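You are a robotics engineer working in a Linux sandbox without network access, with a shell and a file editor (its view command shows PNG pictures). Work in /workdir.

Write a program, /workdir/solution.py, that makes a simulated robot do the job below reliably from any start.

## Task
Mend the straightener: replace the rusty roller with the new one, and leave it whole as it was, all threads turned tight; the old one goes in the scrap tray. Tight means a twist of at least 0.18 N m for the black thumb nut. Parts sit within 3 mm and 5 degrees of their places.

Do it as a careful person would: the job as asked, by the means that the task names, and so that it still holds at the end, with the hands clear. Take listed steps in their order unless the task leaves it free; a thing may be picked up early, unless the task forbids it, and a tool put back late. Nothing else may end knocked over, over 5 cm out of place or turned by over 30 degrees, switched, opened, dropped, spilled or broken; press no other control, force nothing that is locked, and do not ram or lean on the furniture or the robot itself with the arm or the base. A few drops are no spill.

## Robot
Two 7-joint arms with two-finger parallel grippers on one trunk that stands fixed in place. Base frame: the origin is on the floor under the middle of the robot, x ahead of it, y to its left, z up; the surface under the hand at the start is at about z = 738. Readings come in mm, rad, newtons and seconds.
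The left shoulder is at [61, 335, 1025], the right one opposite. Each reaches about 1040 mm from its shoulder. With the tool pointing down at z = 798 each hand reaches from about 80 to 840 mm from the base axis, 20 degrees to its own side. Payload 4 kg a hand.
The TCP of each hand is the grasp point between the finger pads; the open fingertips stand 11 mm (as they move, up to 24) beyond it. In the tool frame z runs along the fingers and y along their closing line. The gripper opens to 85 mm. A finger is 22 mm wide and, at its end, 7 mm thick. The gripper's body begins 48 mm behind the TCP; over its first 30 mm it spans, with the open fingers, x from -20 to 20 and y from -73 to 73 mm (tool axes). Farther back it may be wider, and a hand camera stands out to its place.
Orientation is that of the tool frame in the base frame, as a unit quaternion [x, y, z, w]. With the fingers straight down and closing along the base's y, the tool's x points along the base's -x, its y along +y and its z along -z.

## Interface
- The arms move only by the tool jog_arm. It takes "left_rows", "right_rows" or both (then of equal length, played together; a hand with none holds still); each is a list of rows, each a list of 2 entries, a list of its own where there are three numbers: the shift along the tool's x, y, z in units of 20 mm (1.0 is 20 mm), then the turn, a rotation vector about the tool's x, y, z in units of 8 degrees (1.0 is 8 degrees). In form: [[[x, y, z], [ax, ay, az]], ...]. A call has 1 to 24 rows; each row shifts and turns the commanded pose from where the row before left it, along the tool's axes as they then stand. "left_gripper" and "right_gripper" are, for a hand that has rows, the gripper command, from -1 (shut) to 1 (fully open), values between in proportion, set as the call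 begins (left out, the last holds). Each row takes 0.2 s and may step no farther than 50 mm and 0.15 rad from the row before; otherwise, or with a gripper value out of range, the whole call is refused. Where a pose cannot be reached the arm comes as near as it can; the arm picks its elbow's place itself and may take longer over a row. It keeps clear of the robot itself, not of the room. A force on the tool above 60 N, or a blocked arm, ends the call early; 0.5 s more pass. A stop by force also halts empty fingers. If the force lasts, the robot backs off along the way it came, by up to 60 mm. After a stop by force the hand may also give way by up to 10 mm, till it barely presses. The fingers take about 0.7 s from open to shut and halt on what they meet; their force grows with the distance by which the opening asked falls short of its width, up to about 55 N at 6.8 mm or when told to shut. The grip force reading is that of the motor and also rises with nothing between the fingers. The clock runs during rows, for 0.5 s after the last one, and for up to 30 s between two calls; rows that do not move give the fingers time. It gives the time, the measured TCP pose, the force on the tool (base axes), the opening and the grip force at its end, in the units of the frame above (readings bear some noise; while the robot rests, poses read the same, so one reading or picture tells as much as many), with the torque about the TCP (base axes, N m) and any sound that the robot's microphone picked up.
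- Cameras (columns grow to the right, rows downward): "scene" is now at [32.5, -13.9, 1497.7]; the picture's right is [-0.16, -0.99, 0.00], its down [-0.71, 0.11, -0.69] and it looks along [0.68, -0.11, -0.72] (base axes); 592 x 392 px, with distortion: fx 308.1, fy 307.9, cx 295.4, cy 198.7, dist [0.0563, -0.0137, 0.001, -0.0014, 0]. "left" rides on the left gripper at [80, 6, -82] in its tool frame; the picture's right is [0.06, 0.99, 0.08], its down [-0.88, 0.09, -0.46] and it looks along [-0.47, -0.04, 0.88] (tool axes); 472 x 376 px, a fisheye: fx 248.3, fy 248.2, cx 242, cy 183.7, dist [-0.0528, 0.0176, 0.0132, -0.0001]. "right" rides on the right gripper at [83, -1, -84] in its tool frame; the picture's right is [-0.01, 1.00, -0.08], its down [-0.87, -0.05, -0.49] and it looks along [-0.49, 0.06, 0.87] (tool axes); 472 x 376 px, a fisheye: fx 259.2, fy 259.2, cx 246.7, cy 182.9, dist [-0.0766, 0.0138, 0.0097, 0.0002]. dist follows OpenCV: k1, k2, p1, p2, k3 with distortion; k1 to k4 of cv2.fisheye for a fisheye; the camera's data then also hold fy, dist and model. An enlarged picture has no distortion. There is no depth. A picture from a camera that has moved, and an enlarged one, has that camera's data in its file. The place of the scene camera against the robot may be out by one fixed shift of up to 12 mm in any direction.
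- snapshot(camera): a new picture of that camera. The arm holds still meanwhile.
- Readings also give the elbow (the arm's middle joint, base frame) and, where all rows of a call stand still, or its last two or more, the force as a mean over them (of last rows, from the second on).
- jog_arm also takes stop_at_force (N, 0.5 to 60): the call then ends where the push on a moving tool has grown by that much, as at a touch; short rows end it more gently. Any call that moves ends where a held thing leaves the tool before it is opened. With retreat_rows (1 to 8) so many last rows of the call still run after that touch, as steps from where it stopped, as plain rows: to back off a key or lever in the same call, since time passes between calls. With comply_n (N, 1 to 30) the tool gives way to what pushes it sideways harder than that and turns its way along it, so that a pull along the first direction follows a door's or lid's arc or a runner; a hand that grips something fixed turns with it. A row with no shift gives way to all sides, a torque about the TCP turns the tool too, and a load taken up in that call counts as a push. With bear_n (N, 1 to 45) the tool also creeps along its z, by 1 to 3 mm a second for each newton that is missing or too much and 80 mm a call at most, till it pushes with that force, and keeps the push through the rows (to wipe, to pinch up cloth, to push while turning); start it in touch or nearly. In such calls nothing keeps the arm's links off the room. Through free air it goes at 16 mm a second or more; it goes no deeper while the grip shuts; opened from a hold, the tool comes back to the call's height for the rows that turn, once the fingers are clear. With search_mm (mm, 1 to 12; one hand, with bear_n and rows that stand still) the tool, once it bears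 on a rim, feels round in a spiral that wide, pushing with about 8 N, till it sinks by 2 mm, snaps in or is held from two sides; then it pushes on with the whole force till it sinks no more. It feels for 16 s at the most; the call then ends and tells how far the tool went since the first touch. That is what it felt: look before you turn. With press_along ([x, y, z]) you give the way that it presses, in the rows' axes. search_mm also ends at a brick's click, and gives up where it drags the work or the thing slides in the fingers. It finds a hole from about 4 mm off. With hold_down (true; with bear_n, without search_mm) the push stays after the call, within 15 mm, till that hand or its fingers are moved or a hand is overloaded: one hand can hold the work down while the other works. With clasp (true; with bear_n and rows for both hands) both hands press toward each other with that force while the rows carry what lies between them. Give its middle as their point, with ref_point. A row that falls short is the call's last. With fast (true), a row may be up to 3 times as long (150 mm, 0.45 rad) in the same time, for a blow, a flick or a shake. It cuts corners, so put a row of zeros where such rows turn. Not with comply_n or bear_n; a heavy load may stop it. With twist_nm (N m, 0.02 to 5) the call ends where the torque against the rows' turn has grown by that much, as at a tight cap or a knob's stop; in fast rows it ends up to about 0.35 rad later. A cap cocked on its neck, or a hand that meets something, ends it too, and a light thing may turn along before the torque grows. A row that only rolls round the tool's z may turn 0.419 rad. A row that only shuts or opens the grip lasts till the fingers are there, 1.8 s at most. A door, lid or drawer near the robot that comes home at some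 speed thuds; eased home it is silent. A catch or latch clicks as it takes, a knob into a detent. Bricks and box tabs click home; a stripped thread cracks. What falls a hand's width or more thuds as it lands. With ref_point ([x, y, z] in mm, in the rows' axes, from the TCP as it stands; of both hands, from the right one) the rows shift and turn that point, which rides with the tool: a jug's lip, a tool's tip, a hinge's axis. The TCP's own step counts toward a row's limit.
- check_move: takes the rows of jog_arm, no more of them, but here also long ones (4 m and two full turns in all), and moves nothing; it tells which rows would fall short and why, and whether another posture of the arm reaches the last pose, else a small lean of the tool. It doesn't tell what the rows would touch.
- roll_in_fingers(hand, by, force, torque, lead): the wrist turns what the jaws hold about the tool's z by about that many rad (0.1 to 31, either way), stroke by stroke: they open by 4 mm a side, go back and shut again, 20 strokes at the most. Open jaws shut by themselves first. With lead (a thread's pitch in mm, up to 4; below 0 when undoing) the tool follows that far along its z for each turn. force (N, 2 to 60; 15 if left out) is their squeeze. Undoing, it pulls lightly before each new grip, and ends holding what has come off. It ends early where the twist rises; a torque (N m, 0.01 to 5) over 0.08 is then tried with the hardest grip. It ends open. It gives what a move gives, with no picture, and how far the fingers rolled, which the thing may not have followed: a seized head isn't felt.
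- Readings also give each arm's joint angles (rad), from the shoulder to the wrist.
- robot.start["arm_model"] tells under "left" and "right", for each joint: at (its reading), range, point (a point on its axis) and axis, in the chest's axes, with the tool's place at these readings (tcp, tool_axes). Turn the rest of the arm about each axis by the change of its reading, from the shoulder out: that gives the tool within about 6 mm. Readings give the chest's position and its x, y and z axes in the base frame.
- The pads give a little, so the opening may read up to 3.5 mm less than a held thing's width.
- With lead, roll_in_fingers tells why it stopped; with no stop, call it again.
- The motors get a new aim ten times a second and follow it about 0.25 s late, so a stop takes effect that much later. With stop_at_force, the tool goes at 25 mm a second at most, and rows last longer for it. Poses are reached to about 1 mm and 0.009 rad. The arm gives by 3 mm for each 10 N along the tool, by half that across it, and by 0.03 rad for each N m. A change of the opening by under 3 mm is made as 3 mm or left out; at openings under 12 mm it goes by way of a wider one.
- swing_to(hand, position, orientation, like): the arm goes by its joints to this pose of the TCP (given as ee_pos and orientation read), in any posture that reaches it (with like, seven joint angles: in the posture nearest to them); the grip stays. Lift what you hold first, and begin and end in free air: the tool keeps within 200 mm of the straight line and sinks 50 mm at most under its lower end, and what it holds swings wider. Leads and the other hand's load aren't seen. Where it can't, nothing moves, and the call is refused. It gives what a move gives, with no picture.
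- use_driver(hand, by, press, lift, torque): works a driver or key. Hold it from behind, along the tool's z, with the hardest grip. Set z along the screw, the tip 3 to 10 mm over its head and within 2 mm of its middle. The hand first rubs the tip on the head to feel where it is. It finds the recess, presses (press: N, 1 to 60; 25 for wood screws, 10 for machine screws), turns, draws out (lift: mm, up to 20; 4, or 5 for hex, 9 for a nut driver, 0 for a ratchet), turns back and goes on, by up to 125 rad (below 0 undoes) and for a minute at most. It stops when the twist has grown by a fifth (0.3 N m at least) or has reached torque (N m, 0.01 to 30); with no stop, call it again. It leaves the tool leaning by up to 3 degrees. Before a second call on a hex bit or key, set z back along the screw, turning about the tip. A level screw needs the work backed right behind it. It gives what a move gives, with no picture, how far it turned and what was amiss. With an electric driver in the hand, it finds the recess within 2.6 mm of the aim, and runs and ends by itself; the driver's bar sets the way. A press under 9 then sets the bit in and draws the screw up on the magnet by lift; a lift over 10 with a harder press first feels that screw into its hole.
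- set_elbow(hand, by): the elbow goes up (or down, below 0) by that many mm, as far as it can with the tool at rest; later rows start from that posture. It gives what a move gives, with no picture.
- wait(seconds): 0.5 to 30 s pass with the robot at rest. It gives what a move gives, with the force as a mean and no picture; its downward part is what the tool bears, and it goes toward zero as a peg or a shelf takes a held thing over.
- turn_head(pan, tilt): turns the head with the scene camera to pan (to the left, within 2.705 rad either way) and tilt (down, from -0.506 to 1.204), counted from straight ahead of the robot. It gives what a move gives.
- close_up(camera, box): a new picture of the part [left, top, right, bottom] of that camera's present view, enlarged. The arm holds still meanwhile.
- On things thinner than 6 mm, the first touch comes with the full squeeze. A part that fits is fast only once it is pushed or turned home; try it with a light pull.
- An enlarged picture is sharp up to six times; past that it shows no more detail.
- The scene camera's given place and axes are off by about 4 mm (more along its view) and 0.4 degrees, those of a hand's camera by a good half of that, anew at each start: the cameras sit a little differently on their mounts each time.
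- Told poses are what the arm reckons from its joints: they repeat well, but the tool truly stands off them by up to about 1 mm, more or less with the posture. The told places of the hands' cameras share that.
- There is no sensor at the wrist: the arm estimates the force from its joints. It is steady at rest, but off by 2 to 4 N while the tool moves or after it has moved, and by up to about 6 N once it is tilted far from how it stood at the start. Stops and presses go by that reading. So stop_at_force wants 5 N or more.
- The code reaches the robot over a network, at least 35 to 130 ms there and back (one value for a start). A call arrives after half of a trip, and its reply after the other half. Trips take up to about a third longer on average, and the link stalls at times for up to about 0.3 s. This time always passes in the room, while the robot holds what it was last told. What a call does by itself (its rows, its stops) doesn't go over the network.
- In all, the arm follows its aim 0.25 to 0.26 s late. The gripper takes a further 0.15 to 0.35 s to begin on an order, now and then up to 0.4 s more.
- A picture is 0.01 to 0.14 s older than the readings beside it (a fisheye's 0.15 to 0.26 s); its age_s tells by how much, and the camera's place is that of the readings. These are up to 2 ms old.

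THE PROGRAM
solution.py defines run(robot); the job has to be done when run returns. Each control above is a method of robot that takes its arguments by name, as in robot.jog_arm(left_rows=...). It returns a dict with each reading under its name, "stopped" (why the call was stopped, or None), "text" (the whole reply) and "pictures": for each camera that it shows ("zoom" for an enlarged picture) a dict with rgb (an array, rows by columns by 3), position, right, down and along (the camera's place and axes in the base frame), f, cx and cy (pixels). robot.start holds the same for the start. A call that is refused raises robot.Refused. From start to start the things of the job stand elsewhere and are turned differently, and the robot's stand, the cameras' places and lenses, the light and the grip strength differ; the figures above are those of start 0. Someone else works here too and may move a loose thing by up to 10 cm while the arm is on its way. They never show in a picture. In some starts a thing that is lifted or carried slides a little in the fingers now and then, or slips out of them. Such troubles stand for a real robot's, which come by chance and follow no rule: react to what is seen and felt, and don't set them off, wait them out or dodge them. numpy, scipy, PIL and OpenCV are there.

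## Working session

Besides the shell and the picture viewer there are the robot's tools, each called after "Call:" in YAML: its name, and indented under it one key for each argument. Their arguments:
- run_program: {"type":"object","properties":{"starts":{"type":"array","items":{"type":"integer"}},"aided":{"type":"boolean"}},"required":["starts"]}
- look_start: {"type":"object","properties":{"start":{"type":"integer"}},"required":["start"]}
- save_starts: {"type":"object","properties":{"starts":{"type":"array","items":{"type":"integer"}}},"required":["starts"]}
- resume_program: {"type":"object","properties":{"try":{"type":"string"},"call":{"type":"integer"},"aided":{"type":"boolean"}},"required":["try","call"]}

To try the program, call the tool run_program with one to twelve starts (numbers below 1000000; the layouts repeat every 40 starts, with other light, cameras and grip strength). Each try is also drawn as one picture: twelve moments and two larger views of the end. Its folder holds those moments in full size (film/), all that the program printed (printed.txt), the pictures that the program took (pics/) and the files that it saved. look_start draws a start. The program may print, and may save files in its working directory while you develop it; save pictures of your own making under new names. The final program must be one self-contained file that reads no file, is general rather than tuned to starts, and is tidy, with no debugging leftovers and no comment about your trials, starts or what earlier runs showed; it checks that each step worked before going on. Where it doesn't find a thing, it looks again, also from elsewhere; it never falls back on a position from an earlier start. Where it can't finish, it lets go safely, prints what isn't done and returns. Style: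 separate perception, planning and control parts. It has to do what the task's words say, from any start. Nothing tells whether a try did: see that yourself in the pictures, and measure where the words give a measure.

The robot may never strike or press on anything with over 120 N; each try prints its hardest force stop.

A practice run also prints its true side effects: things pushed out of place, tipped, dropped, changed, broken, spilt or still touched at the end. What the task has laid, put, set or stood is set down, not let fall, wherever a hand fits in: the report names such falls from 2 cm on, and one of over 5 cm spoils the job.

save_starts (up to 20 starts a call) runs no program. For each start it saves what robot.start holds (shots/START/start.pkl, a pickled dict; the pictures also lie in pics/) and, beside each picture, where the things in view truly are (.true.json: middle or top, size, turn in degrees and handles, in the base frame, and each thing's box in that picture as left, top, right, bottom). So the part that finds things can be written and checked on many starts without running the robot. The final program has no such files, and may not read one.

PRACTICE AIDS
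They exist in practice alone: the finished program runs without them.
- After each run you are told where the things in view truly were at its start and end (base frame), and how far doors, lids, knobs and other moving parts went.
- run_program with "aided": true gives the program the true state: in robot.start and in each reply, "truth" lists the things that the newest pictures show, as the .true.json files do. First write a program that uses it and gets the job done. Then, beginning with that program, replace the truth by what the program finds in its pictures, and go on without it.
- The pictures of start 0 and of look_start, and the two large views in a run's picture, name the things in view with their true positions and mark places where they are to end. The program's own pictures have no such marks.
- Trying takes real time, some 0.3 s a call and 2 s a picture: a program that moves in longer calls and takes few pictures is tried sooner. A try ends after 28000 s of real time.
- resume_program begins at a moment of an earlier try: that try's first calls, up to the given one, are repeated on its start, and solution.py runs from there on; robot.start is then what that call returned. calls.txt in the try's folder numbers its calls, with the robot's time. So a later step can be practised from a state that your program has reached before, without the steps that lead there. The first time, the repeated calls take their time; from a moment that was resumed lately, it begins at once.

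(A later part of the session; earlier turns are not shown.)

```bash
cd /workdir && cat src/d_robot.py
```

```text
# =============================================================================
# Control: arms and cameras
# =============================================================================

STILL = [[0.0, 0.0, 0.0], [0.0, 0.0, 0.0]]
TOUCH = 6.0
PARKED_JOINTS = [-0.14, -0.22, 0.0, 1.99, 0.0, 1.37, 0.14]


def rows_between(poses):
    """The rows of jog_arm that lead through these (pinch, axes) poses."""
    return [[(((q - PINCH * b[:, 2]) - (p - PINCH * a[:, 2])) @ a / 20).tolist(),
             (Rotation.from_matrix(a.T @ b).as_rotvec(degrees=True) / 8).tolist()]
            for (p, a), (q, b) in zip(poses, poses[1:])]


class Arm:
    """Moves one arm to poses in the base frame, keeping track of the pose that it is commanded to."""

    def __init__(self, robot, side):
        self.robot, self.side, self.reply = robot, side, robot.start
        self.aim_as_measured()

    def reading(self, name):
        return np.array(self.reply[f"{self.side}_{name}"])

    @property
    def axes(self):
        return Rotation.from_quat(self.reading("orientation")).as_matrix()

    @property
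    def pinch(self):
        return self.reading("ee_pos") + PINCH * self.axes[:, 2]

    @property
    def heading(self):
        roughly = azimuth(self.side, self.pinch) - SIDES[self.side] * np.degrees(self.reading("joint angles")[6])
        return nearest_turn(bearing(self.axes[:, 1]) + 90, roughly)

    def aim_as_measured(self):
        self.aim, self.aim_axes = self.pinch, self.axes
        self.stance = Stance(self.heading, np.degrees(np.arctan2(self.axes[2, 0], -self.axes[2, 2])))

    def follow_drift(self, only_height):
        """Draw the tracked pose toward the measured one, since rows only tell steps."""
        if only_height:
            self.aim = at_height(self.aim, (self.aim[2] + self.pinch[2]) / 2)
            return
        self.aim = self.aim + 0.3 * (self.pinch - self.aim)
        error = Rotation.from_matrix(self.aim_axes.T @ self.axes).as_rotvec()
        self.aim_axes = self.aim_axes @ Rotation.from_rotvec(0.15 * error).as_matrix()

    def jog(self, rows, opening=None, **stops):
        orders = {f"{self.side}_rows": rows}
        if opening is not None:
            orders[f"{self.side}_gripper"] = opening / 42.5 - 1
        self.reply = self.robot.jog_arm(**orders, **stops)
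        return self.reply["stopped"]

    def rest(self):
        self.reply = self.robot.wait(seconds=0.5)

    def move(self, pinch, stance=None, pace=40.0, roll_pace=22.0, opening=None, **stops):
        """Go straight to a pose, by at most pace mm a row. Returns whether an asked stop ended the move."""
        start, first, last = self.aim, self.stance, stance or self.stance
        way, turn = pinch - start, np.array([last.heading - first.heading, last.lean - first.lean])
        only_rolls = turn[0] != 0 and last.lean == 0 and np.allclose([*self.aim_axes[:2, 2], *way[:2]], 0, atol=1e-6)
        count = int(np.ceil(max(1, np.linalg.norm(way) / pace,
                                np.linalg.norm(turn) / (roll_pace if only_rolls else min(roll_pace, 7.5)))))
        rows = rows_between([(start, self.aim_axes)] + [
            (start + t * way, Stance(first.heading + t * turn[0], first.lean + t * turn[1]).axes)
            for t in np.arange(1, count + 1) / count])
        stopped = None
        for piece in np.array_split(np.arange(count), -(-count // 24)):
            stopped = stopped or self.jog([rows[i] for i in piece], opening, **stops)
        self.aim, self.aim_axes, self.stance = np.array(pinch, float), last.axes, last
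        if stopped and "as much as was asked" in stopped:
            self.aim = start + way * ((self.pinch - start) @ way) / (way @ way)
        elif stopped and "torque grew" in stopped:
            self.aim_as_measured()
        elif stopped or np.linalg.norm(self.pinch - pinch) > 8 or abs(self.axes - last.axes).max() > 0.1:
            self.aim_as_measured()
            raise Trouble(stopped or f"the {self.side} hand did not get to its goal")
        elif not stops:
            self.follow_drift(only_height=only_rolls)
        return bool(stopped)

    def raise_elbow(self):
        """Bring a parked arm into the posture that the plans count on."""
        if abs(self.reading("joint angles") - PARKED_JOINTS).max() > 0.35:
            self.reply = self.robot.swing_to(hand=self.side, position=self.reading("ee_pos").tolist(),
                                             orientation=self.reading("orientation").tolist(), like=PARKED_JOINTS)
            self.aim_as_measured()

    def feel_to(self, z, force=TOUCH, pace=1.5):
        """Go straight up or down till something is met. Returns whether it was."""
        return self.move(at_height(self.aim, z), pace=pace, stop_at_force=force)

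    def set_jaws(self, opening):
        if self.jog([STILL], opening):
            self.aim_as_measured()

    def holds(self, width):
        return abs(self.reading("grip_width") + 1 - width) < 3.5

    def holds_anything(self):
        self.set_jaws(0)
        return self.reading("grip_width") > 3


class HandCamera:
    def __init__(self, arm):
        self.arm = arm
        self.frame = View(arm.robot.start["pictures"][arm.side])
        self.mount = (self.frame.position - arm.pinch) @ arm.axes, arm.axes.T @ self.frame.axes
        self.error = np.zeros(6)

    def look(self, point, radius):
        arm = self.arm
        arm.rest()
        frame = self.frame.placed(arm.pinch + arm.axes @ self.mount[0], arm.axes @ self.mount[1])
        reply = arm.robot.close_up(camera=arm.side, box=frame.box_round(outline(point, radius)))
        return View(reply["pictures"]["zoom"], arm.axes).corrected(self.error)


# =============================================================================
# Control: what a hand can do
# =============================================================================

NEAR_LOOK, WIDE_LOOK, FAR_LOOK = 200.0, 310.0, 430.0
NUDGES = np.vstack([np.zeros(3), 1.6 * spokes(6), 3.0 * spokes(8)])
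TIGHT, TORQUE_NOISE = 0.26, 0.09


@dataclass
class Hold:
    """A part in the fingers: its foot from the pinch and its axis, in tool axes, and its yaw from the heading."""
    part: Part
    offset: np.ndarray
    axis: np.ndarray
    twist: float = 0.0

    @property
    def lean(self):
        """The lean at which the part is most nearly upright."""
        return float(np.clip(np.degrees(np.arctan2(self.axis[0], -self.axis[2])), LEAN_BACK, LEAN_FORTH).round())


class Hand:
    def __init__(self, robot, side):
        self.side = side
        self.arm = Arm(robot, side)
        self.camera = HandCamera(self.arm)
        self.travel_z = ROUGH_TABLE + 145
        self.hold = self.other = None

    def rise(self):
        if self.arm.aim[2] < self.travel_z - 3:
            self.arm.move(at_height(self.arm.aim, self.travel_z))

    def go_to(self, pinch, stance, opening=None):
        self.other.park()
        self.travel(pinch, stance, opening)

    def travel(self, pinch, stance, opening=None):
        """Go to a pose, or to above it. A hand that leans far is set straight for the way."""
        arm, goal = self.arm, at_height(pinch, max(pinch[2], self.travel_z))
        self.rise()
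        if not -10 < arm.stance.lean < 42:
            arm.move(arm.aim, Stance(arm.stance.heading))
        if not -10 < stance.lean < 42:
            arm.move(goal, Stance(stance.heading))
        arm.move(goal, stance, opening=opening)

    def park(self):
        rest = shoulder(self.side) + (215, 30 * SIDES[self.side], 20)
        if np.linalg.norm(self.arm.aim - rest) > 10:
            self.travel(rest, Stance(0))
            with suppress(self.arm.robot.Refused):
                self.arm.raise_elbow()

    def overlook(self, point, radius, distance, turn=0.0, shifts=(0,)):
        """Views of a place on the bench, from above. There are none where the arm can't get there."""
        views = []
        for pinch, stance in plan_look(self.side, point, distance, self.travel_z, turn, shifts):
            self.go_to(pinch, stance)
            views.append(self.camera.look(point, radius))
        return views

    def inspect(self, shape, place, spread):
        """Where a near look shows an upright part within so many mm of a place, or None."""
        views = self.overlook(place.foot + shape.height * UP, 25 + spread + shape.length / 3, NEAR_LOOK)
        seen = [each for view in views for each in find_part(view, shape, place.foot, spread + 2)]
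        return next((each for each in seen if flat_distance(each.foot, place.foot) < spread), None)

    def feel_height(self, point, stance):
        """The height of the level surface that lies within 25 mm of this point."""
        self.go_to(point, stance, opening=0)
        self.arm.move(point + (stance.tip_depth + 25) * UP)
        if not self.arm.feel_to(point[2] + stance.tip_depth - 25, pace=2):
            raise Trouble("the top plate wasn't felt")
        z = self.arm.pinch[2] - stance.tip_depth
        self.rise()
        return z

    def reach_round(self, shape, place, stance):
        """Bring the open fingers down on both sides of a part."""
        arm, pinch = self.arm, stance.pinch_for(shape, place)
        arm.move(pinch + 30 * UP, stance)
        if arm.move(pinch, pace=4, stop_at_force=TOUCH + 2):
            if arm.pinch[2] > pinch[2] + 2.5:
                raise Trouble("the fingers met something on the way down")
            arm.move(arm.aim + UP)

    def close_on(self, part):
        self.arm.set_jaws(0)
        if not self.arm.holds(part.shape.width):
            raise Trouble(f"the {part.name} is not in the fingers")

    def seen_hold(self):
        """How the held part sits in the fingers now."""
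        arm, shape = self.arm, self.hold.part.shape
        view = self.camera.look(self.held_foot() + shape.height * UP, max(shape.width / 2 + 8, 0.4 * shape.length))
        places = find_part(view, shape, self.held_foot(), 7)
        if not places or not arm.holds(shape.width):
            raise Trouble(f"the {self.hold.part.name} does not sit right in the fingers")
        twist = None if shape.bore else nearest_turn(places[0].yaw - arm.heading, 0, 180)
        return replace(self.hold, offset=(places[0].foot - arm.pinch) @ arm.axes, twist=twist)

    def check_hold(self):
        seen = self.seen_hold()
        if np.linalg.norm(seen.offset - self.hold.offset) > 1.3:
            raise Trouble(f"the {seen.part.name} slid in the fingers")
        self.hold = seen

    def held_foot(self):
        return self.arm.pinch + self.arm.axes @ self.hold.offset

    def take(self, part, place, stance, measure=True):
        """Grip a part and lift it clear, off its pins if it is on its seat."""
        pinch = stance.pinch_for(part.shape, place)
        self.go_to(pinch, stance, opening=part.shape.width + 2 * JAW_GAP)
        self.reach_round(part.shape, place, stance)
        self.close_on(part)
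        self.lift(part, replace(place, foot=place.foot + at_height(self.arm.pinch - pinch, 0)), measure)

    def lift(self, part, place, measure):
        arm = self.arm
        self.hold = Hold(part, (place.foot - arm.pinch) @ arm.axes, place.axis @ arm.stance.axes)
        if measure:
            self.hold = self.seen_hold()
        if part.place is None:
            if measure:
                part.seat = replace(part.seat, foot=at_height(self.held_foot(), place.foot[2]))
            if arm.feel_to(arm.aim[2] + part.post_top + 4 - place.foot[2], force=25, pace=4):
                raise Trouble(f"the {part.name} does not come off")
        self.rise()

    def carry_over(self, place, stance):
        """Bring the held part over a place. Returns the pinch at which it would stand there."""
        if place.yaw is not None:
            stance = replace(stance, heading=nearest_turn(place.yaw - self.hold.twist, stance.heading, 180))
        pinch = place.foot - stance.axes @ self.hold.offset
        self.go_to(pinch, stance)
        if not self.arm.holds(self.hold.part.shape.width):
            raise Trouble(f"the {self.hold.part.name} slipped from the fingers")
        return pinch

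    def let_go(self, place):
        part, self.hold = self.hold.part, None
        part.place = place
        self.arm.set_jaws(part.shape.width + 2 * JAW_GAP)
        self.rise()

    def set_down(self, place, stance):
        """Lower the held part onto a level surface and leave it there. Returns False if something is in the way."""
        arm, pinch = self.arm, self.carry_over(place, stance)
        sag = self.hold.part.shape.sag(stance.axes @ self.hold.axis)
        rest = at_height(pinch, max(pinch[2] + sag, place.foot[2] + stance.tip_depth))
        if arm.move(rest + 8 * UP, pace=5, stop_at_force=2 * TOUCH):
            return False
        if not arm.feel_to(rest[2] - 10):
            raise Trouble("no surface was felt")
        self.let_go(place)
        return True

    def find_post(self, stance, depth):
        """Lower the held part till its seat's pins are this deep in it. Returns the pinch that would seat it."""
        arm, part = self.arm, self.hold.part
        self.carry_over(part.seat, stance)
        self.check_hold()
        pinch = part.seat.foot - arm.stance.axes @ self.hold.offset
        entry = pinch[2] + part.post_top - part.seat.foot[2]
        for nudge in NUDGES:
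            arm.move(at_height(pinch + nudge, entry + 4))
            arm.move(at_height(pinch + nudge, entry - 6), pace=1.5, stop_at_force=TOUCH)
            if arm.pinch[2] < entry - depth:
                return pinch + nudge
            arm.move(at_height(arm.aim, entry + 4))
            self.check_hold()
        raise Trouble(f"the {part.name} does not go on")

    def slip_on(self, stance):
        """Put the held part on its seat."""
        arm, part = self.arm, self.hold.part
        seated = self.find_post(stance, depth=4)[2]
        arm.feel_to(seated + 3, force=15, pace=3)
        arm.feel_to(seated - 4)
        if arm.pinch[2] > seated + 2.5:
            raise Trouble(f"the {part.name} does not go home")
        self.let_go(None)

    def start_nut(self, stance):
        """Press the held nut onto the start of its thread, where it stays by itself."""
        self.find_post(stance, depth=1.0)
        self.arm.feel_to(self.arm.aim[2] - 1, force=20)
        self.hold.part.place = self.hold = None

    def sight_nut(self, nut, ends):
        """The top of a nut on its stud, from a look at each end of the hand's turn."""
        top = nut.seat.foot + nut.shape.height * UP
        sightings = []
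        for stance in ends:
            self.go_to(top, stance, opening=nut.shape.width + 2 * JAW_GAP)
            view = self.camera.look(top, 24)
            seen = find_rings(view, nut.shape, top, 8)
            if not seen:
                nut.lose(nut.seat.foot)
                raise Trouble(f"the {nut.name} is not seen on its stud")
            sightings.append((view, seen[0]))
        return crossing_of_sights(sightings)

    def turn_nut(self, heading, **options):
        """Turn the gripped nut till the hand has this heading, following the thread."""
        arm = self.arm
        lead = THREAD_PITCH * (heading - arm.stance.heading) / 360
        return arm.move(arm.aim + lead * UP, replace(arm.stance, heading=heading), **options)

    def unscrew(self, nut):
        """Turn a nut off its stud and lift it."""
        arm, ends = self.arm, plan_spin(self.side, at_height(nut.seat.foot, self.travel_z))
        nut.seat = Place(at_height(self.sight_nut(nut, ends), nut.seat.foot[2]))
        self.reach_round(nut.shape, nut.seat, ends[1])
        drop, stroke = arm.aim - nut.seat.foot, ends[0].heading - ends[1].heading
        for turned in np.arange(stroke, 10 * 360, stroke):
            self.close_on(nut)
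            self.turn_nut(ends[0].heading, twist_nm=1.5)
            level = arm.aim
            if turned > 3 * 360:
                if not arm.feel_to(level[2] + 7, force=TOUCH + 1, pace=2):
                    return self.lift(nut, Place(arm.pinch - drop), measure=False)
                arm.feel_to(level[2], force=30, pace=5)
            arm.set_jaws(nut.shape.width + 2 * JAW_GAP)
            arm.move(level, ends[1])
        raise Trouble(f"the {nut.name} does not come off")

    def tighten(self, last_heading, idle_torque):
        """Turn on in small steps while the nut resists. Returns its mean twist, and whether that is surely enough."""
        twists = []
        while len(twists) < 6 or np.mean(twists[-6:]) > 0.1 and self.arm.stance.heading > last_heading:
            self.turn_nut(self.arm.stance.heading - 2.5, twist_nm=1.0)
            twists.append(self.arm.reading("torque")[2] - idle_torque)
            recent = twists[-6:]
            if len(recent) > 1 and np.mean(recent) - 3 * TORQUE_NOISE / len(recent) ** 0.5 > TIGHT:
                return np.mean(recent), True
        return np.mean(twists[-6:]), False

    def screw_down(self, nut, ends):
        """Turn the nut between the fingers down till it is tight. Returns the twist that it took."""
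        arm, axis = self.arm, self.arm.aim
        lowest = ends[0].pinch_for(nut.shape, nut.seat)[2] - 1
        turned, resists, idle_torques = 0.0, False, [0.0]
        while turned < 10 * 360:
            self.close_on(nut)
            before = arm.stance.heading
            if resists:
                twist, tight = self.tighten(ends[1].heading, np.mean(idle_torques))
                if tight:
                    arm.set_jaws(nut.shape.width + 2 * JAW_GAP)
                    return twist
                resists = twist > 0.1
            else:
                resists = self.turn_nut(ends[1].heading, roll_pace=14 if turned < 4 * 360 else 7, twist_nm=0.3)
            turned += before - arm.stance.heading
            arm.set_jaws(nut.shape.width + 2 * JAW_GAP)
            arm.move(at_height(axis, max(axis[2] - THREAD_PITCH * turned / 360, lowest)), ends[0])
            idle_torques.append(arm.reading("torque")[2])
        raise Trouble(f"the {nut.name} does not get tight")
```

```bash
cd /workdir && cat src/e_job.py && cat dev/shim.py dev/chaos.py dev/rec.py dev/build.sh
```

```text
# =============================================================================
# Control: the job
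# =============================================================================

ATTEMPTS = 7


class Job:
    def __init__(self, robot):
        self.robot = robot
        self.hands = left, right = [Hand(robot, side) for side in SIDES]
        left.other, right.other = right, left
        self.scene = self.hand = self.bench = self.spacer = self.rusty = self.new = None

    def steps(self):
        return [
            ("find and measure the straightener", self.survey),
            ("find the scrap tray", self.find_tray),
            ("take the first thumb nut off", lambda: self.take_off(self.bench.nuts[0])),
            ("take the second thumb nut off", lambda: self.take_off(self.bench.nuts[1])),
            ("take the top plate off", lambda: self.take_off(self.bench.plate)),
            ("find the rusty roller", self.find_rust),
            ("find the new roller", lambda: self.search(self.new)),
            ("take its spacer off", lambda: self.take_off(self.spacer)),
            ("put the rusty roller in the scrap tray", self.scrap),
            ("put the new roller on", lambda: self.put_on(self.new)),
            ("put the spacer on", lambda: self.put_on(self.spacer)),
            ("put the top plate on", lambda: self.put_on(self.bench.plate)),
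            ("screw the first thumb nut tight", lambda: self.screw_on(self.bench.nuts[0])),
            ("screw the second thumb nut tight", lambda: self.screw_on(self.bench.nuts[1])),
        ]

    def attempt(self, name, step):
        for count in range(ATTEMPTS):
            try:
                if count:
                    self.clear_hands()
                step()
                return True
            except (Trouble, self.robot.Refused) as trouble:
                print(f"While trying to {name}: {trouble}")
        return False

    def clear_hands(self):
        for hand in self.hands:
            if hand.hold:
                self.give_up_hold(hand)
            elif hand.arm.reading("grip_force") > 10:
                hand.arm.set_jaws(hand.arm.reading("grip_width") + 2 * JAW_GAP)
        for hand in sorted(self.hands, key=lambda hand: hand.arm.aim[2]):
            hand.park()

    def give_up_hold(self, hand):
        """Lay aside what is still in the fingers; if it is caught or finds no place, lower it where it is."""
        arm, part = hand.arm, hand.hold.part
        if arm.holds_anything() and not arm.feel_to(hand.travel_z + 5, force=20, pace=5):
            with suppress(Trouble, self.robot.Refused):
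                self.lay_aside(hand)
        if hand.hold:
            if arm.holds_anything():
                arm.feel_to(self.bench.table_z, pace=3)
            part.lose(at_height(arm.pinch, self.bench.table_z))
            hand.let_go(part.place)

    def hand_near(self, point, favour=100):
        """The working hand, unless the other's shoulder is nearer by more than this."""
        return min(self.hands, key=lambda hand: flat_distance(point, shoulder(hand.side)) - favour * (hand is self.hand))

    # ---- finding things ----

    def survey(self):
        """Find the straightener, feel its height, and true up the working hand's camera on the plate's holes."""
        self.clear_hands()
        rough = self.find_straightener()
        hand = self.hand = self.hand_near(rough.foot - (0, 40, 0), favour=0)
        hand.camera.error = np.zeros(6)
        view = next(iter(hand.overlook(rough.foot, 110, NEAR_LOOK)), None)
        sightings = [(view, self.plate_holes(view, rough.foot, 45))]
        top = match_pattern(SEATS, sightings[0][1])[0]
        first, last = plan_spin(hand.side, top + 70 * UP)
        middle = replace(first, heading=(first.heading + last.heading) / 2)
        top = view.along_sight(top, hand.feel_height(top, middle))
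        hand.travel_z = top[2] + 45
        for stance in (first, middle, last):
            hand.arm.move(top + 45 * UP, stance, opening=85)
            view = hand.camera.look(top, 75)
            sightings.append((view, self.plate_holes(view, top, 15)))
        hand.camera.error, holes = fit_camera_error(sightings, top[2])
        self.bench = Bench(holes, self.scene)
        for each in self.hands:
            each.travel_z = self.bench.travel_z

    def find_straightener(self):
        for pan in (None, 0.0, -0.6, 0.6):
            if pan is not None:
                self.robot.turn_head(pan=pan, tilt=0.85)
            self.scene = View(self.robot.snapshot(camera="scene")["pictures"]["scene"])
            rough = find_plate_roughly(self.scene, np.array([600, 0, ROUGH_TABLE + PLATE_TOP]), 400)
            if rough:
                return rough
        raise Trouble("the straightener is not seen")

    @staticmethod
    def plate_holes(view, around, spread):
        holes = view and find_plate_holes(view, around, spread)
        if holes is None:
            raise Trouble("the top plate's holes are not seen")
        return holes

    def search_views(self, last, hand=None):
        """Wide looks from above, as (view, point of the table): at the last known place, then all round."""
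        bench = self.bench
        for point in ([at_height(last.foot, bench.table_z)] if last else []) + bench.search_points():
            for view in (hand or self.hand_near(point)).overlook(point, SEARCH_SPREAD, FAR_LOOK):
                yield view, point

    def find_tray(self, hand=None):
        """Find the tray: the first time by the scene camera if it shows it, after that from this hand."""
        bench, last = self.bench, self.bench.tray
        views = hand.overlook(last.foot, 120, WIDE_LOOK) if last else [self.scene]
        first_looks = [(view, last.foot if last else bench.centre) for view in views]
        for view, point in itertools.chain(first_looks, self.search_views(last, hand)):
            tray = find_tray(view, at_height(point, bench.table_z + TRAY_RIM), 450)
            if tray:
                bench.tray = tray
                return
        raise Trouble("the scrap tray is not seen")

    def may_be(self, part, view, middle):
        """Whether what shows here can be this part rather than one like it."""
        if part in (self.new, self.rusty) and (part is self.rusty) != (rust_share(view, middle, 6, 7.5) > 0.3):
            return False
        return not (part.shape.bore and self.bench.is_known_ring(view, middle, part))

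    def search(self, part):
        """Find a loose part wherever and however it lies, and note its place."""
        shape = part.shape
        for view, point in self.search_views(part.place):
            guesses = [guess for guess in spot_part(view, shape, point, SEARCH_SPREAD) if self.may_be(part, view, guess)]
            for guess in guesses[:2]:
                pair = self.hand_near(guess).overlook(guess, 50 + shape.length / 3, FAR_LOOK, shifts=(-85, 85))
                place = pair and fit_part(pair, shape, guess, self.bench.table_z)
                if place and self.may_be(part, pair[0], place.foot + shape.height / 2 * place.axis):
                    part.place, part.lost = place, False
                    return
        raise Trouble(f"the {part.name} is not seen")

    def locate(self, part, hand):
        """Bring the place of a part that was off its seat up to date."""
        seen = not part.lost and hand.inspect(part.shape, part.place, 15)
        if seen:
            part.place = seen
        elif part.lost and self.hand.inspect(part.shape, part.seat, 3):
            part.place, part.lost = None, False
        else:
            self.search(part)
            if self.bench.is_on_table(part.place):
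                part.place = hand.inspect(part.shape, part.place, 15) or part.place

    def find_rust(self):
        bench, k = self.bench, self.bench.scale
        for turn in (0, 45, -45):
            for view in self.hand.overlook(bench.above(bench.centre, SPACER_FOOT), 85, NEAR_LOOK, turn):
                shares = [rust_share(view, bench.above(pin, SPACER_FOOT), 11 * k, 14 * k) for pin in bench.pins]
                if max(shares) > sorted(shares)[-2] + 0.3:
                    pin = bench.pins[np.argmax(shares)]
                    self.spacer = bench.add_part("spacer", SPACER, pin, SPACER_FOOT, PIN_TOP)
                    self.rusty = bench.add_part("rusty roller", ROLLER, pin, ROLLER_FOOT, PIN_TOP)
                    self.new = bench.add_part("new roller", ROLLER, pin, ROLLER_FOOT, PIN_TOP)
                    return
        raise Trouble("no roller looks rusty")

    # ---- moving things ----

    def stances(self, hand, part, places, grips):
        return plan_carry(hand.side, [self.bench.site(part, place) for place in places], grips, self.bench.travel_z)

    def level_stances(self, hand, part, places, leans=LEANS):
        return self.stances(hand, part, places, level_grips(places, leans))

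    def stance_at(self, hand, part, place, leans=LEANS):
        stances = self.level_stances(hand, part, [place], leans)
        if stances is None:
            raise Trouble(f"the fingers find no room for the {part.name}")
        return stances[0]

    def put_at(self, hand, spot, stance):
        if not hand.set_down(spot, stance):
            self.bench.clutter.append(Block(spot.foot + 20 * UP))
            raise Trouble("something is in the way on the table")

    def lay_aside(self, hand):
        part = hand.hold.part
        spot = self.bench.free_place(part, part.seat.foot, SIDES if part is self.rusty else [hand.side])
        self.put_at(hand, spot, self.stance_at(hand, part, spot, [hand.hold.lean]))

    def stand_aside(self, part):
        """Move a part that lies badly to a free place, and turn it upright on the way as far as that can be done."""
        hand = self.hand_near(part.place.foot)
        near = min(self.bench.studs, key=lambda stud: flat_distance(stud, shoulder(hand.side)))
        spot = self.bench.free_place(part, near, SIDES)
        for share in (1, 0.7, 0):
            stances = self.stances(hand, part, [part.place, spot], righting_grips(part.place, spot, share))
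            if stances:
                hand.take(part, part.place, stances[0], measure=False)
                self.put_at(hand, spot, stances[1])
                return
        raise Trouble(f"the fingers can't get at the {part.name}")

    def make_ready(self, part, hand, goals=(), leans=LEANS):
        """See that a loose part stands where a hand can take it to the goals. Returns the stances for that.

        Returns None for a part that is on its seat, or proves to be.
        """
        for _ in range(5):
            if part.place:
                self.locate(part, hand)
            if not part.place:
                return None
            stances = self.bench.is_on_table(part.place) and self.level_stances(hand, part, [part.place, *goals], leans)
            if stances:
                return stances
            self.stand_aside(part)
        raise Trouble(f"the {part.name} does not stand up")

    def take_off(self, part):
        hand = self.hand
        if self.make_ready(part, hand):
            return
        if part in self.bench.nuts:
            hand.unscrew(part)
        else:
            hand.take(part, part.seat, self.stance_at(hand, part, part.seat))
        self.lay_aside(hand)

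    def scrap(self):
        bench, part, hand = self.bench, self.rusty, self.hand
        if part.lost:
            self.locate(part, hand)
        if part.place and bench.is_in_tray(part.place):
            return
        stances = not part.place and self.level_stances(hand, part, [part.seat, bench.tray_floor()], LEANS[:5])
        if not stances:
            self.take_off(part)
            hand = self.hand_near(bench.tray.foot, favour=0)
            stances = self.make_ready(part, hand, [bench.tray_floor()])
        hand.take(part, part.place or part.seat, stances[0], measure=False)
        self.find_tray(hand)
        if not hand.set_down(bench.tray_floor(), self.stance_at(hand, part, bench.tray_floor(), [hand.hold.lean])):
            raise Trouble("something is in the way at the scrap tray")
        self.find_tray(hand)
        if not bench.is_in_tray(part.place):
            part.lose(part.place.foot)
            raise Trouble("the scrap tray has moved")

    def put_on(self, part):
        hand = self.hand
        stances = self.make_ready(part, hand, [part.seat])
        if stances:
            hand.take(part, part.place, stances[0])
            hand.slip_on(stances[1])
        if not hand.inspect(part.shape, part.seat, 2.5):
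            part.lose(part.seat.foot)
            raise Trouble(f"the {part.name} is not seen on its seat")

    def screw_on(self, nut):
        hand = self.hand
        ends = plan_spin(hand.side, at_height(nut.seat.foot, hand.travel_z))
        stances = self.make_ready(nut, hand, leans=[ends[0].lean])
        if stances:
            hand.take(nut, nut.place, stances[0])
            hand.start_nut(ends[0])
        else:
            top = hand.sight_nut(nut, ends[::-1])
            hand.reach_round(nut.shape, Place(top - nut.shape.height * UP), ends[0])
        twist = hand.screw_down(nut, ends)
        gap = hand.sight_nut(nut, ends)[2] - nut.shape.height - nut.seat.foot[2]
        if gap > 2.5:
            raise Trouble(f"the {nut.name} is tight {gap:.1f} mm above the plate")
        print(f"The {nut.name} is down and tight with {twist:.2f} N m.")


def run(robot):
    job = Job(robot)
    steps = job.steps()
    while steps and job.attempt(*steps[0]):
        steps.pop(0)
    job.attempt("clear the hands", job.clear_hands)
    print("Not done: " + "; ".join(name for name, _ in steps) if steps else "The straightener is mended.")


# ---- development logging ----
import functools, time, pickle
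np.set_printoptions(suppress=True, linewidth=220, precision=2)
_depth = [0]
_file = open('log.txt', 'w'); _print = print
def _log(*a): _print(*a, file=_file, flush=True)
def print(*a): _print(*a); _log(*a)
def _fmt(v):
    if isinstance(v, Part): return v.name
    if isinstance(v, Hand): return v.side
    if isinstance(v, View): return 'view'
    if isinstance(v, Shape): return 'plate' if v.length else 'nut' if v.neck_width else 'roller' if v.width/v.bore>3 else 'spacer'
    if isinstance(v, Stance): return f'S({v.heading:.0f},{v.lean:.0f})'
    if isinstance(v, Place): return f'P({v.foot.round(2)},{v.yaw and round(v.yaw,2)}' + (f',tilt {v.tilt:.0f} to {bearing(v.axis):.0f})' if v.tilt else ')')
    if isinstance(v, Hold): return f'Hold({v.offset.round(2)},{v.twist and round(v.twist,2)})'
    if isinstance(v, (list, tuple)): return '[' + ','.join(_fmt(x) for x in v) + ']'
    if isinstance(v, np.ndarray): return str(v.round(2).tolist())
    if isinstance(v, float): return f'{v:.2f}'
    if callable(v): return ''
    return str(v)
def _wrap(f, name, enter=False):
    @functools.wraps(f)
    def g(*a, **k):
        shown = ' '.join(_fmt(x) for x in a if not isinstance(x, (Job, Bench)))[:150]
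        if enter: _log(' ' * _depth[0] + '>', name, shown)
        _depth[0] += 1; t = time.process_time()
        try: r = f(*a, **k)
        finally: _depth[0] -= 1
        if not enter or r is not None: _log(' ' * _depth[0] + '=', name, '' if enter else shown, '->', _fmt(r)[:330], '(%.1fs)' % (time.process_time() - t))
        return r
    return g
for _n in ('find_rings', 'find_part', 'fit_camera_error', 'crossing_of_sights', 'find_tray', 'plan_spin', 'fit_ring', 'fit_plate', 'fit_part'):
    if _n in globals(): globals()[_n] = _wrap(globals()[_n], _n)
for _c in (Hand, Job):
    for _n, _f in list(vars(_c).items()):
        if type(_f).__name__ == 'function' and _n not in ('__init__', 'steps', 'rise', 'go_to', 'held_foot', 'search_views', 'turn_nut', 'close_on', 'travel', 'park', 'stances', 'stance_at', 'may_be', 'hand_near', 'overlook', 'put_at'):
            setattr(_c, _n, _wrap(_f, _n, True))
RingMatcher.wholeness = _wrap(RingMatcher.wholeness, 'wholeness'); RingMatcher.__repr__ = lambda s: ''
_move = Arm.move
def _logged_move(s, pinch, stance=None, **k):
    try: return _move(s, pinch, stance, **k)
    finally:
        e = Rotation.from_matrix((stance or s.stance).axes.T @ s.axes).as_rotvec(degrees=True)
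        _log(' ' * _depth[0] + f'#{s.robot.n} {s.reply["clock"]:.0f}s mv', np.round(pinch, 1), _fmt(s.stance), 'e', (s.pinch - pinch).round(1), e.round(1), 'F', s.reading('ft_force'), 'Tz', s.reading('torque')[2], 'w', s.reading('grip_width'), (s.reply['stopped'] or '')[15:75], s.reading('joint angles').round(1) if not k else '')
Arm.move = _logged_move
_jaws = Arm.set_jaws
def _logged_jaws(s, o):
    t = s.reading('torque')[2]; _jaws(s, o)
    _log(' ' * _depth[0] + f'#{s.robot.n} {s.reply["clock"]:.0f}s jaws {o:.0f} w', s.reading('grip_width'), s.reading('grip_force'), 'F', s.reading('ft_force'), 'Tz', t, s.reading('torque')[2], s.reply['stopped'] or '')
Arm.set_jaws = _logged_jaws
class _Robot:
    def __init__(s, r): s.r = r; s.start = r.start; s.Refused = r.Refused; s.n = 0; s.seen = set()
    def __getattr__(s, name):
        def call(**k):
            r = getattr(s.r, name)(**k); s.n += 1
            extra = [l for l in r['text'].split('\n') if l and not l.startswith(('left_', 'right_', 'left joints', 'right joints', 'chest', 'head', 'clock'))]
            if name in ('close_up', 'snapshot'):
                new = []
                for t in r.get('truth') or []:
                    key = (t['name'], tuple(t.get('centre', ())), t.get('yaw'), t.get('tilt'))
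                    if key not in s.seen and 'centre' in t: s.seen.add(key); new.append(key)
                _log(' ' * _depth[0] + f'#{s.n} pic', k.get('camera'), k.get('box'), 'TRUTH' if new else '', *new)
            elif extra and 'was asked' not in ' '.join(extra): _log('   !!', extra)
            return r
        return call
_run = run
def run(robot):
    _run(_Robot(robot))

# ---- development: provoke drops to practise the recovery ----
_rng = np.random.default_rng()
_dropped = {}
_travel = Hand.travel
def _chaos_travel(s, pinch, stance, opening=None):
    if s.hold and _dropped.get(s.hold.part.name, 0) < 1 and _rng.random() < 0.6 and abs(s.arm.stance.lean) < 25 and flat_distance(pinch, s.arm.aim) > 30:
        _dropped[s.hold.part.name] = 1
        t = _rng.uniform(0, 1); s.rise()
        s.arm.move(at_height(s.arm.aim + t * (pinch - s.arm.aim), s.arm.aim[2]), replace(s.arm.stance, lean=s.arm.stance.lean + _rng.uniform(0, 4 if s.hold.part.shape.length else 25)))
        print(f'CHAOS drop {s.hold.part.name} at {t:.2f}', s.arm.aim.round())
        s.arm.set_jaws(s.hold.part.shape.width + 6); s.arm.set_jaws(0)
        raise Trouble('dropped')
    _travel(s, pinch, stance, opening)
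Hand.travel = _chaos_travel
# rec.py RUN : the recovery story
import sys,re,ast
for run in sys.argv[1:]:
    print('==',run); w=[]; last={}; nn=0; part=''
    for l in open(run+'/log.txt'):
        l=l.strip()
        if m:=re.match(r'#(\d+) pic',l): n=m[1]
        if 'TRUTH' in l:
            for t in ast.literal_eval('['+l.split('TRUTH')[1].replace(') (','),(')+']'): last[t[0]]=t[1:]
        if l.startswith('> search'): part={'nut':'black thumb nut','spacer':'brass spacer','plate':'yellow top plate'}.get(l.split()[-1],'rusty roller' if 'rusty' in l else 'roller'); nn=0
        if l.startswith('= wholeness'): w.append(l.split('-> ')[1][:4])
        if l.startswith('= fit_part'):
            nn+=1
            if nn<5 or 'None (' not in l: print('  #'+n,'fit',nn,l.split('-> ')[1].split(' (')[0],w,'true',last.get(part))
            w=[]
        if l.startswith(('CHAOS','While','TROUBLE','Not done','The str')): print(l[:150])
        if l.startswith('> stand_aside'): sa=2
        if l.startswith(('> take ','> set_down')) and globals().get('sa',0)>0: sa-=1; print('      ',l.split()[1],l.split()[2],l.split()[-1],end='\n' if sa==0 else '')
#!/bin/bash
# dev/build.sh [extra files]  -> solution.py
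cd /workdir && cat src/*.py "$@" > solution.py && python -c "import ast;ast.parse(open('solution.py').read())" && wc -l solution.py
```

```bash
cd /workdir && cat dev/evspot.py dev/lib.py dev/mod.py dev/py dev/pic.py dev/ed.py; ls runs | tail -30; ls runs/020_start18 runs/020_start18/pics | head -40
```

```text
from mod import M
from M import *
from lib import load,save
from pic import files
import os,time,re,sys,ast
from multiprocessing import Pool
np.set_printoptions(precision=0,suppress=True)
SH={'black thumb nut':NUT,'brass spacer':SPACER,'roller':ROLLER,'rusty roller':ROLLER}
def cases(run,most):
    F=files(run); L=open(run+'/log.txt').read().split('\n'); T=[]; out=[]; part=None; last={}
    for l in L:
        if 'TRUTH' in l: T+=ast.literal_eval('['+l.split('TRUTH')[1].replace(') (','),(')+']')
    nuts=[np.array(t[1]) for t in T if t[0]=='black thumb nut'][:2]; k=np.linalg.norm(nuts[0]-nuts[1])/172; tz=nuts[0][2]-79.5*k
    for l in L:
        l=l.strip()
        if l.startswith(('> search','> locate')): part=next((v for w,v in (('nut','black thumb nut'),('spacer','brass spacer'),('rusty','rusty roller'),('new','roller')) if w in l),None); c=0
        if 'TRUTH' in l:
            for t in ast.literal_eval('['+l.split('TRUTH')[1].replace(') (','),(')+']'):
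                if t[1][2]<tz+28: last[t[0]]=t[1:]
        if (m:=re.match(r'#(\d+) pic (left|right) (\[.*?\])',l)) and part in last:
            b=eval(m[3]); f=F[int(m[1])]
            if b[2]-b[0]>130 and c<most:
                v=View(load(f)); ray=v.axes@[(v.rgb.shape[1]/2-v.picture['cx'])/v.picture['f'],(v.rgb.shape[0]/2-v.picture['cy'])/v.picture['f'],1]; a=v.along_sight(v.position+ray,tz)
                if v.position[2]>tz+390 and flat_distance(a,last[part][0])<165: c+=1; out.append((run[5:],m[1],f,part,k,a,last[part]))
    return out
def ev(c):
    run,n,f,part,k,a,t=c; v=View(load(f)); t0=time.time(); r=spot_rings(v,SH[part].scaled(k),a,170)
    ok=[flat_distance(v.along_sight(p,t[0][2]),t[0])<9 for sc,p in r]
    return max([sc for (sc,p),o in zip(r,ok) if o],default=0), ok.index(True) if any(ok) else 9, f'{run} {n} {part[-6:]} tilt {t[2]} %.0fs '%(time.time()-t0)+' '.join('%.2f(%d)%s'%(sc,p[2]-a[2],'*'*int(o)) for (sc,p),o in zip(r[:5],ok))
if __name__=='__main__':
    C=[c for r in sys.argv[2:] for c in cases(r,int(sys.argv[1]))]
    if 'SEL' in os.environ: C=[c for c in C if c[1] in os.environ['SEL'].split()]
    for s in Pool(2).imap(ev,C): print(s[2])
import json,cv2,numpy as np,sys
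sys.path.insert(0,'/workdir/dev')
from base import project
def load(f):
    f=f[:-4] if f.endswith('.png') else f
    p=json.load(open(f+'.json'))
    for k in ('position','right','down','along','dist'):
        if k in p: p[k]=np.array(p[k])
    p['rgb']=cv2.imread(f+'.png')[...,::-1].copy(); return p
def rect(pic,c,hx,hy,res,yaw=0):
    u=np.arange(-hx,hx+1e-6,res); v=np.arange(-hy,hy+1e-6,res); U,V=np.meshgrid(u,v)
    a=np.radians(yaw); ex=np.array([np.cos(a),np.sin(a),0]); ey=np.array([np.sin(a),-np.cos(a),0])
    px=project(pic,np.array(c)+U[...,None]*ex+V[...,None]*ey).astype(np.float32)
    return cv2.remap(pic['rgb'],px[...,0],px[...,1],cv2.INTER_CUBIC)
def save(n,im): cv2.imwrite('/workdir/pics/'+n+'.png',np.ascontiguousarray(im[...,::-1]))
import glob,sys,types
sys.path.insert(0,'/workdir/dev')
M=types.ModuleType('M'); sys.modules['M']=M
exec(compile(''.join(open(f).read() for f in sorted(glob.glob('/workdir/src/*.py'))),'/workdir/solution.py','exec'),M.__dict__)
#!/bin/bash
PYTHONPATH=/workdir/dev:$PYTHONPATH exec python "$@"
# pic.py RUN n...  -> file names of the pictures taken by shim calls #n
import re,sys,glob
def files(run):
    ns=[int(m[1]) for l in open(run+'/log.txt') if (m:=re.search(r'#(\d+) pic',l))]
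    fs=sorted((f for f in glob.glob(run+'/pics/*.png') if '/000_' not in f),key=lambda f:int(f.split('/')[-1].split('_')[0]))
    return dict(zip(ns,fs))
if __name__=='__main__':
    d=files(sys.argv[1]); print(*[d[int(n)] for n in sys.argv[2:]])
class Ed:
    def __init__(s,n):
        import glob; s.f=glob.glob(f'/workdir/src/{n}_*.py')[0] if len(n)==1 else n; s.t=open(s.f).read()
    def rep(s,a,b,count=1):
        assert s.t.count(a)>=1 and (count==0 or s.t.count(a)==count),(s.t.count(a),a); s.t=s.t.replace(a,b); return s.w()
    def cut(s,a,b,new=''):
        i=s.t.index(a); j=s.t.index(b,i) if b else len(s.t); s.t=s.t[:i]+new+s.t[j:]; return s.w()
    def w(s): open(s.f,'w').write(s.t); return s
015_start1
016_start0
016_start2
016_start3
016_start4
017_start10
017_start11
017_start12
017_start13
017_start14
017_start15
017_start16
017_start5
017_start6
017_start7
017_start8
017_start9
018_start9
019_start10
019_start12
019_start8
019_start9
020_start17
020_start18
020_start19
020_start20
020_start21
020_start22
020_start23
020_start24
runs/020_start18:
calls.txt
film
film.png
log.txt
pics
printed.txt
solution.py

runs/020_start18/pics:
000_left.json
000_left.png
000_right.json
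000_right.png
000_scene.json
000_scene.png
008_scene.json
008_scene.png
011_zoom.json
011_zoom.png
022_zoom.json
022_zoom.png
026_zoom.json
026_zoom.png
030_zoom.json
030_zoom.png
035_zoom.json
035_zoom.png
040_zoom.json
040_zoom.png
098_zoom.json
098_zoom.png
103_zoom.json
103_zoom.png
150_zoom.json
150_zoom.png
165_zoom.json
165_zoom.png
168_zoom.json
168_zoom.png
```

```bash
cd /workdir && grep -n "scrap\|no room" runs/020_start18/log.txt | head -20; grep -n "> scrap" runs/020_start18/log.txt | head -1 | cut -d: -f1 | xargs -I{} sh -c 'sed -n "{},+60p" runs/020_start18/log.txt | cut -c1-200'
```

```text
10:  #9 pic right [104, 0, 339, 234] TRUTH ('roller', (599.0, 73.0, 784.0), -86.0, 0) ('brass spacer', (599.0, 73.0, 796.0), -86.0, 0) ('roller', (602.0, 21.0, 784.0), -86.0, 0) ('brass spacer', (602.0, 21.0, 796.0), -86.0, 0) ('roller', (606.0, -31.0, 784.0), -86.0, 0) ('brass spacer', (606.0, -31.0, 796.0), -86.0, 0) ('leaflet', (759.0, -80.0, 875.0), -85.0, 0) ('scrap tray', (695.0, 267.0, 761.0), -44.0, 0)
26:> attempt find the scrap tray 
373:> attempt put the rusty roller in the scrap tray 
374: > scrap 
379:While trying to put the rusty roller in the scrap tray: the fingers find no room for the rusty roller
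382: > scrap 
387:While trying to put the rusty roller in the scrap tray: the fingers find no room for the rusty roller
389: > scrap 
394:While trying to put the rusty roller in the scrap tray: the fingers find no room for the rusty roller
396: > scrap 
401:While trying to put the rusty roller in the scrap tray: the fingers find no room for the rusty roller
403: > scrap 
408:While trying to put the rusty roller in the scrap tray: the fingers find no room for the rusty roller
410: > scrap 
415:While trying to put the rusty roller in the scrap tray: the fingers find no room for the rusty roller
417: > scrap 
422:While trying to put the rusty roller in the scrap tray: the fingers find no room for the rusty roller
427:Not done: put the rusty roller in the scrap tray; put the new roller on; put the spacer on; put the top plate on; screw the first thumb nut tight; screw the second thumb nut tight
 > scrap 
  > level_stances right rusty roller [P([573.41  44.99 775.61],None),P([680.43 266.57 749.84],None)] [0,3,6,9,12]
  > take_off rusty roller
   > make_ready rusty roller right
   > level_stances right rusty roller [P([573.41  44.99 775.61],None)] [0,3,6,9,12,16,20,25,30]
While trying to put the rusty roller in the scrap tray: the fingers find no room for the rusty roller
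 > clear_hands 
  #196 386s mv [ 275. -360. 1045.] S(0,0) e [0.  0.1 0. ] [ 0.   0.  -0.2] F [-0.6  3.   0.8] Tz -0.11 w 26.0  
 > scrap 
  > level_stances right rusty roller [P([573.41  44.99 775.61],None),P([680.43 266.57 749.84],None)] [0,3,6,9,12]
  > take_off rusty roller
   > make_ready rusty roller right
   > level_stances right rusty roller [P([573.41  44.99 775.61],None)] [0,3,6,9,12,16,20,25,30]
While trying to put the rusty roller in the scrap tray: the fingers find no room for the rusty roller
 > clear_hands 
 > scrap 
  > level_stances right rusty roller [P([573.41  44.99 775.61],None),P([680.43 266.57 749.84],None)] [0,3,6,9,12]
  > take_off rusty roller
   > make_ready rusty roller right
   > level_stances right rusty roller [P([573.41  44.99 775.61],None)] [0,3,6,9,12,16,20,25,30]
While trying to put the rusty roller in the scrap tray: the fingers find no room for the rusty roller
 > clear_hands 
 > scrap 
  > level_stances right rusty roller [P([573.41  44.99 775.61],None),P([680.43 266.57 749.84],None)] [0,3,6,9,12]
  > take_off rusty roller
   > make_ready rusty roller right
   > level_stances right rusty roller [P([573.41  44.99 775.61],None)] [0,3,6,9,12,16,20,25,30]
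While trying to put the rusty roller in the scrap tray: the fingers find no room for the rusty roller
 > clear_hands 
 > scrap 
  > level_stances right rusty roller [P([573.41  44.99 775.61],None),P([680.43 266.57 749.84],None)] [0,3,6,9,12]
  > take_off rusty roller
   > make_ready rusty roller right
   > level_stances right rusty roller [P([573.41  44.99 775.61],None)] [0,3,6,9,12,16,20,25,30]
While trying to put the rusty roller in the scrap tray: the fingers find no room for the rusty roller
 > clear_hands 
 > scrap 
  > level_stances right rusty roller [P([573.41  44.99 775.61],None),P([680.43 266.57 749.84],None)] [0,3,6,9,12]
  > take_off rusty roller
   > make_ready rusty roller right
   > level_stances right rusty roller [P([573.41  44.99 775.61],None)] [0,3,6,9,12,16,20,25,30]
While trying to put the rusty roller in the scrap tray: the fingers find no room for the rusty roller
 > clear_hands 
 > scrap 
  > level_stances right rusty roller [P([573.41  44.99 775.61],None),P([680.43 266.57 749.84],None)] [0,3,6,9,12]
  > take_off rusty roller
   > make_ready rusty roller right
   > level_stances right rusty roller [P([573.41  44.99 775.61],None)] [0,3,6,9,12,16,20,25,30]
While trying to put the rusty roller in the scrap tray: the fingers find no room for the rusty roller
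= attempt  -> False (3.4s)
> attempt clear the hands 
 > clear_hands 
= attempt  -> True (0.0s)
Not done: put the rusty roller in the scrap tray; put the new roller on; put the spacer on; put the top plate on; screw the first thumb nut tight; screw the second thumb nut tight
```

```bash
cd /workdir && sed -n 300,373p runs/020_start18/log.txt | grep -v wholeness | cut -c1-210 | tail -45; grep -n "CHAOS" runs/020_start18/log.txt; grep -n "let_go" runs/020_start18/log.txt
```

```text
    > inspect right spacer P([573.54  44.73 789.57],None) 3
     #171 339s mv [542.8  22.3 893.2] S(36,0) e [-0.1 -0.1  0.9] [0.1 0.  0.1] F [-0.7 -1.  -1.5] Tz 0.19 w 26.0  
     #173 pic right [183, 79, 262, 158] TRUTH ('brass spacer', (535.0, 37.0, 752.0), -88.0, 180)
      = find_rings view spacer [573.54, 44.73, 799.24] 5 -> [] (0.0s)
     = find_part view spacer [573.54, 44.73, 789.57] 5 -> [] (0.0s)
    > search spacer
     #174 343s mv [ 501.4   42.2 1064.1] S(40,0) e [ 0.5 -0.7 -1.2] [0.1 0.1 0.1] F [-0.8  1.1  0. ] Tz -0.02 w 26.0  
     #176 pic right [135, 26, 310, 201] 
     #177 352s mv [ 491.   112.2 1072.4] S(38,0) e [ 0.7 -0.2  0.4] [-0.1  0.1  0. ] F [-0.1 -0.3  0.2] Tz -0.03 w 26.0  
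     #179 pic right [229, 79, 308, 157] 
     #180 355s mv [ 595.2  -22.1 1072.4] S(38,0) e [0.7 0.1 0.6] [0.2 0.1 0. ] F [-1.6  1.1 -1.1] Tz -0.03 w 26.0  
     #182 pic right [140, 83, 218, 161] 
      = fit_ring [view,view] spacer [533.14, 37.28, 754.18] 745.84 -> [[531.53, 37.99, 753.55],[0.27, -0.04, 0.96]] (2.8s)
     = fit_part [view,view] spacer [533.14, 37.28, 754.18] 745.84 -> P([530.2   38.18 748.16],None,tilt 16 to -8) (2.8s)
   > stand_aside spacer
    > take right spacer P([530.2   38.18 748.16],None,tilt 16 to -8) S(-8,0)
     #183 362s mv [531.5  38.  857.2] S(-8,0) e [-0.6 -0.1 -0.6] [-0.1 -0.1  0. ] F [-1.6  0.1  0.1] Tz -0.04 w 26.0  
     > reach_round right spacer P([530.2   38.18 748.16],None,tilt 16 to -8) S(-8,0)
      #184 363s mv [531.5  38.  783.8] S(-8,0) e [ 1.1 -0.1  0.8] [ 0.   0.  -0.1] F [-0.3  1.1  0.5] Tz 0.15 w 26.0  [ 0.6  0.9 -0.   1.2  0.   1.  -0.8]
      #185 365s mv [531.5  38.  753.8] S(-8,0) e [ 0.3 -0.  -0.8] [-0.1 -0.1 -0.1] F [-0.7 -0.1  2.2] Tz 0.07 w 26.0  
     #186 366s jaws 0 w 16.4 82.1 F [-0.7  0.1  2.5] Tz 0.07 0.08 
     > lift right spacer P([530.68  38.28 748.16],None,tilt 16 to -8) False
      #187 368s mv [531.5  38.  857.2] S(-8,0) e [ 0.1  0.2 -0.9] [-0.  -0.1 -0.1] F [-0.6 -0.1  0.1] Tz 0.08 w 16.4  [ 0.7  0.8 -0.   1.2  0.   1.2 -0.8]
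    > set_down right P([ 319.07 -103.76  745.84],None) S(-9,16)
     > carry_over right P([ 319.07 -103.76  745.84],None) S(-9,16)
      #188 371s mv [ 318.9 -103.7  857.2] S(-9,16) e [-0.4 -0.5 -0.8] [ 0.3  0.3 -0. ] F [-0.3  1.7 -0.7] Tz 0.06 w 16.4  
     = carry_over  -> [318.88, -103.74, 751.35] (0.0s)
     #189 375s mv [ 318.9 -103.7  762.6] S(-9,16) e [ 0.4  0.1 -1.4] [ 0.1  0.1 -0. ] F [-0.6  1.1  1.4] Tz 0.05 w 16.4  
     #190 377s mv [ 318.9 -103.7  744.6] S(-9,16) e [-0.  -0.5 11.3] [ 0.1  0.1 -0. ] F [0.  0.2 1.9] Tz 0.28 w 16.4 6 (right hand): the force on the tool changed by as much as  
     > let_go right P([ 319.07 -103.76  745.84],None)
      #191 378s jaws 26 w 26.0 0.1 F [-0.1  0.5  1.3] Tz 0.28 0.22 
      #192 380s mv [ 318.9 -103.7  857.2] S(-9,16) e [-0.9  0.5  0.4] [ 0.2  0.2 -0.1] F [-0.8  0.6 -0.7] Tz -0.21 w 26.0  [ 1.1  0.3  0.2  2.3  0.4  0.5 -1.4]
    = set_down  -> True (0.0s)
   > locate spacer right
    > inspect right spacer P([ 319.07 -103.76  745.84],None) 15
     #193 382s mv [ 291.8 -127.6  857.2] S(41,0) e [-0.6  0.3 -0.7] [ 0.1 -0.1 -0.2] F [0.4 0.5 0.2] Tz -0.09 w 26.0  
     #195 pic right [178, 73, 267, 162] 
      = find_rings view spacer [319.07, -103.76, 755.52] 17 -> [[323.14, -104.46, 755.52]] (0.0s)
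     = find_part view spacer [319.07, -103.76, 745.84] 17 -> [P([ 323.14 -104.46  745.84],None)] (0.0s)
    = inspect  -> P([ 323.14 -104.46  745.84],None) (0.1s)
   > level_stances right spacer [P([ 323.14 -104.46  745.84],None)] [0,3,6,9,12,16,20,25,30]
   = level_stances  -> [S(41,0)] (0.1s)
  = make_ready  -> [S(41,0)] (9.6s)
= attempt  -> True (9.8s)
> attempt put the rusty roller in the scrap tray 
178:CHAOS drop top plate at 0.77 [492.  13. 857.]
288:CHAOS drop spacer at 0.38 [492.  34. 857.]
90:    > let_go right P([368.47  85.58 745.84],None)
149:    > let_go right P([379.29 -73.64 745.84],None)
187:   > let_go right P([491.68  13.14 745.84],-86.33)
296:   > let_go right P([491.8   34.04 745.84],None)
358:     > let_go right P([ 319.07 -103.76  745.84],None)
```

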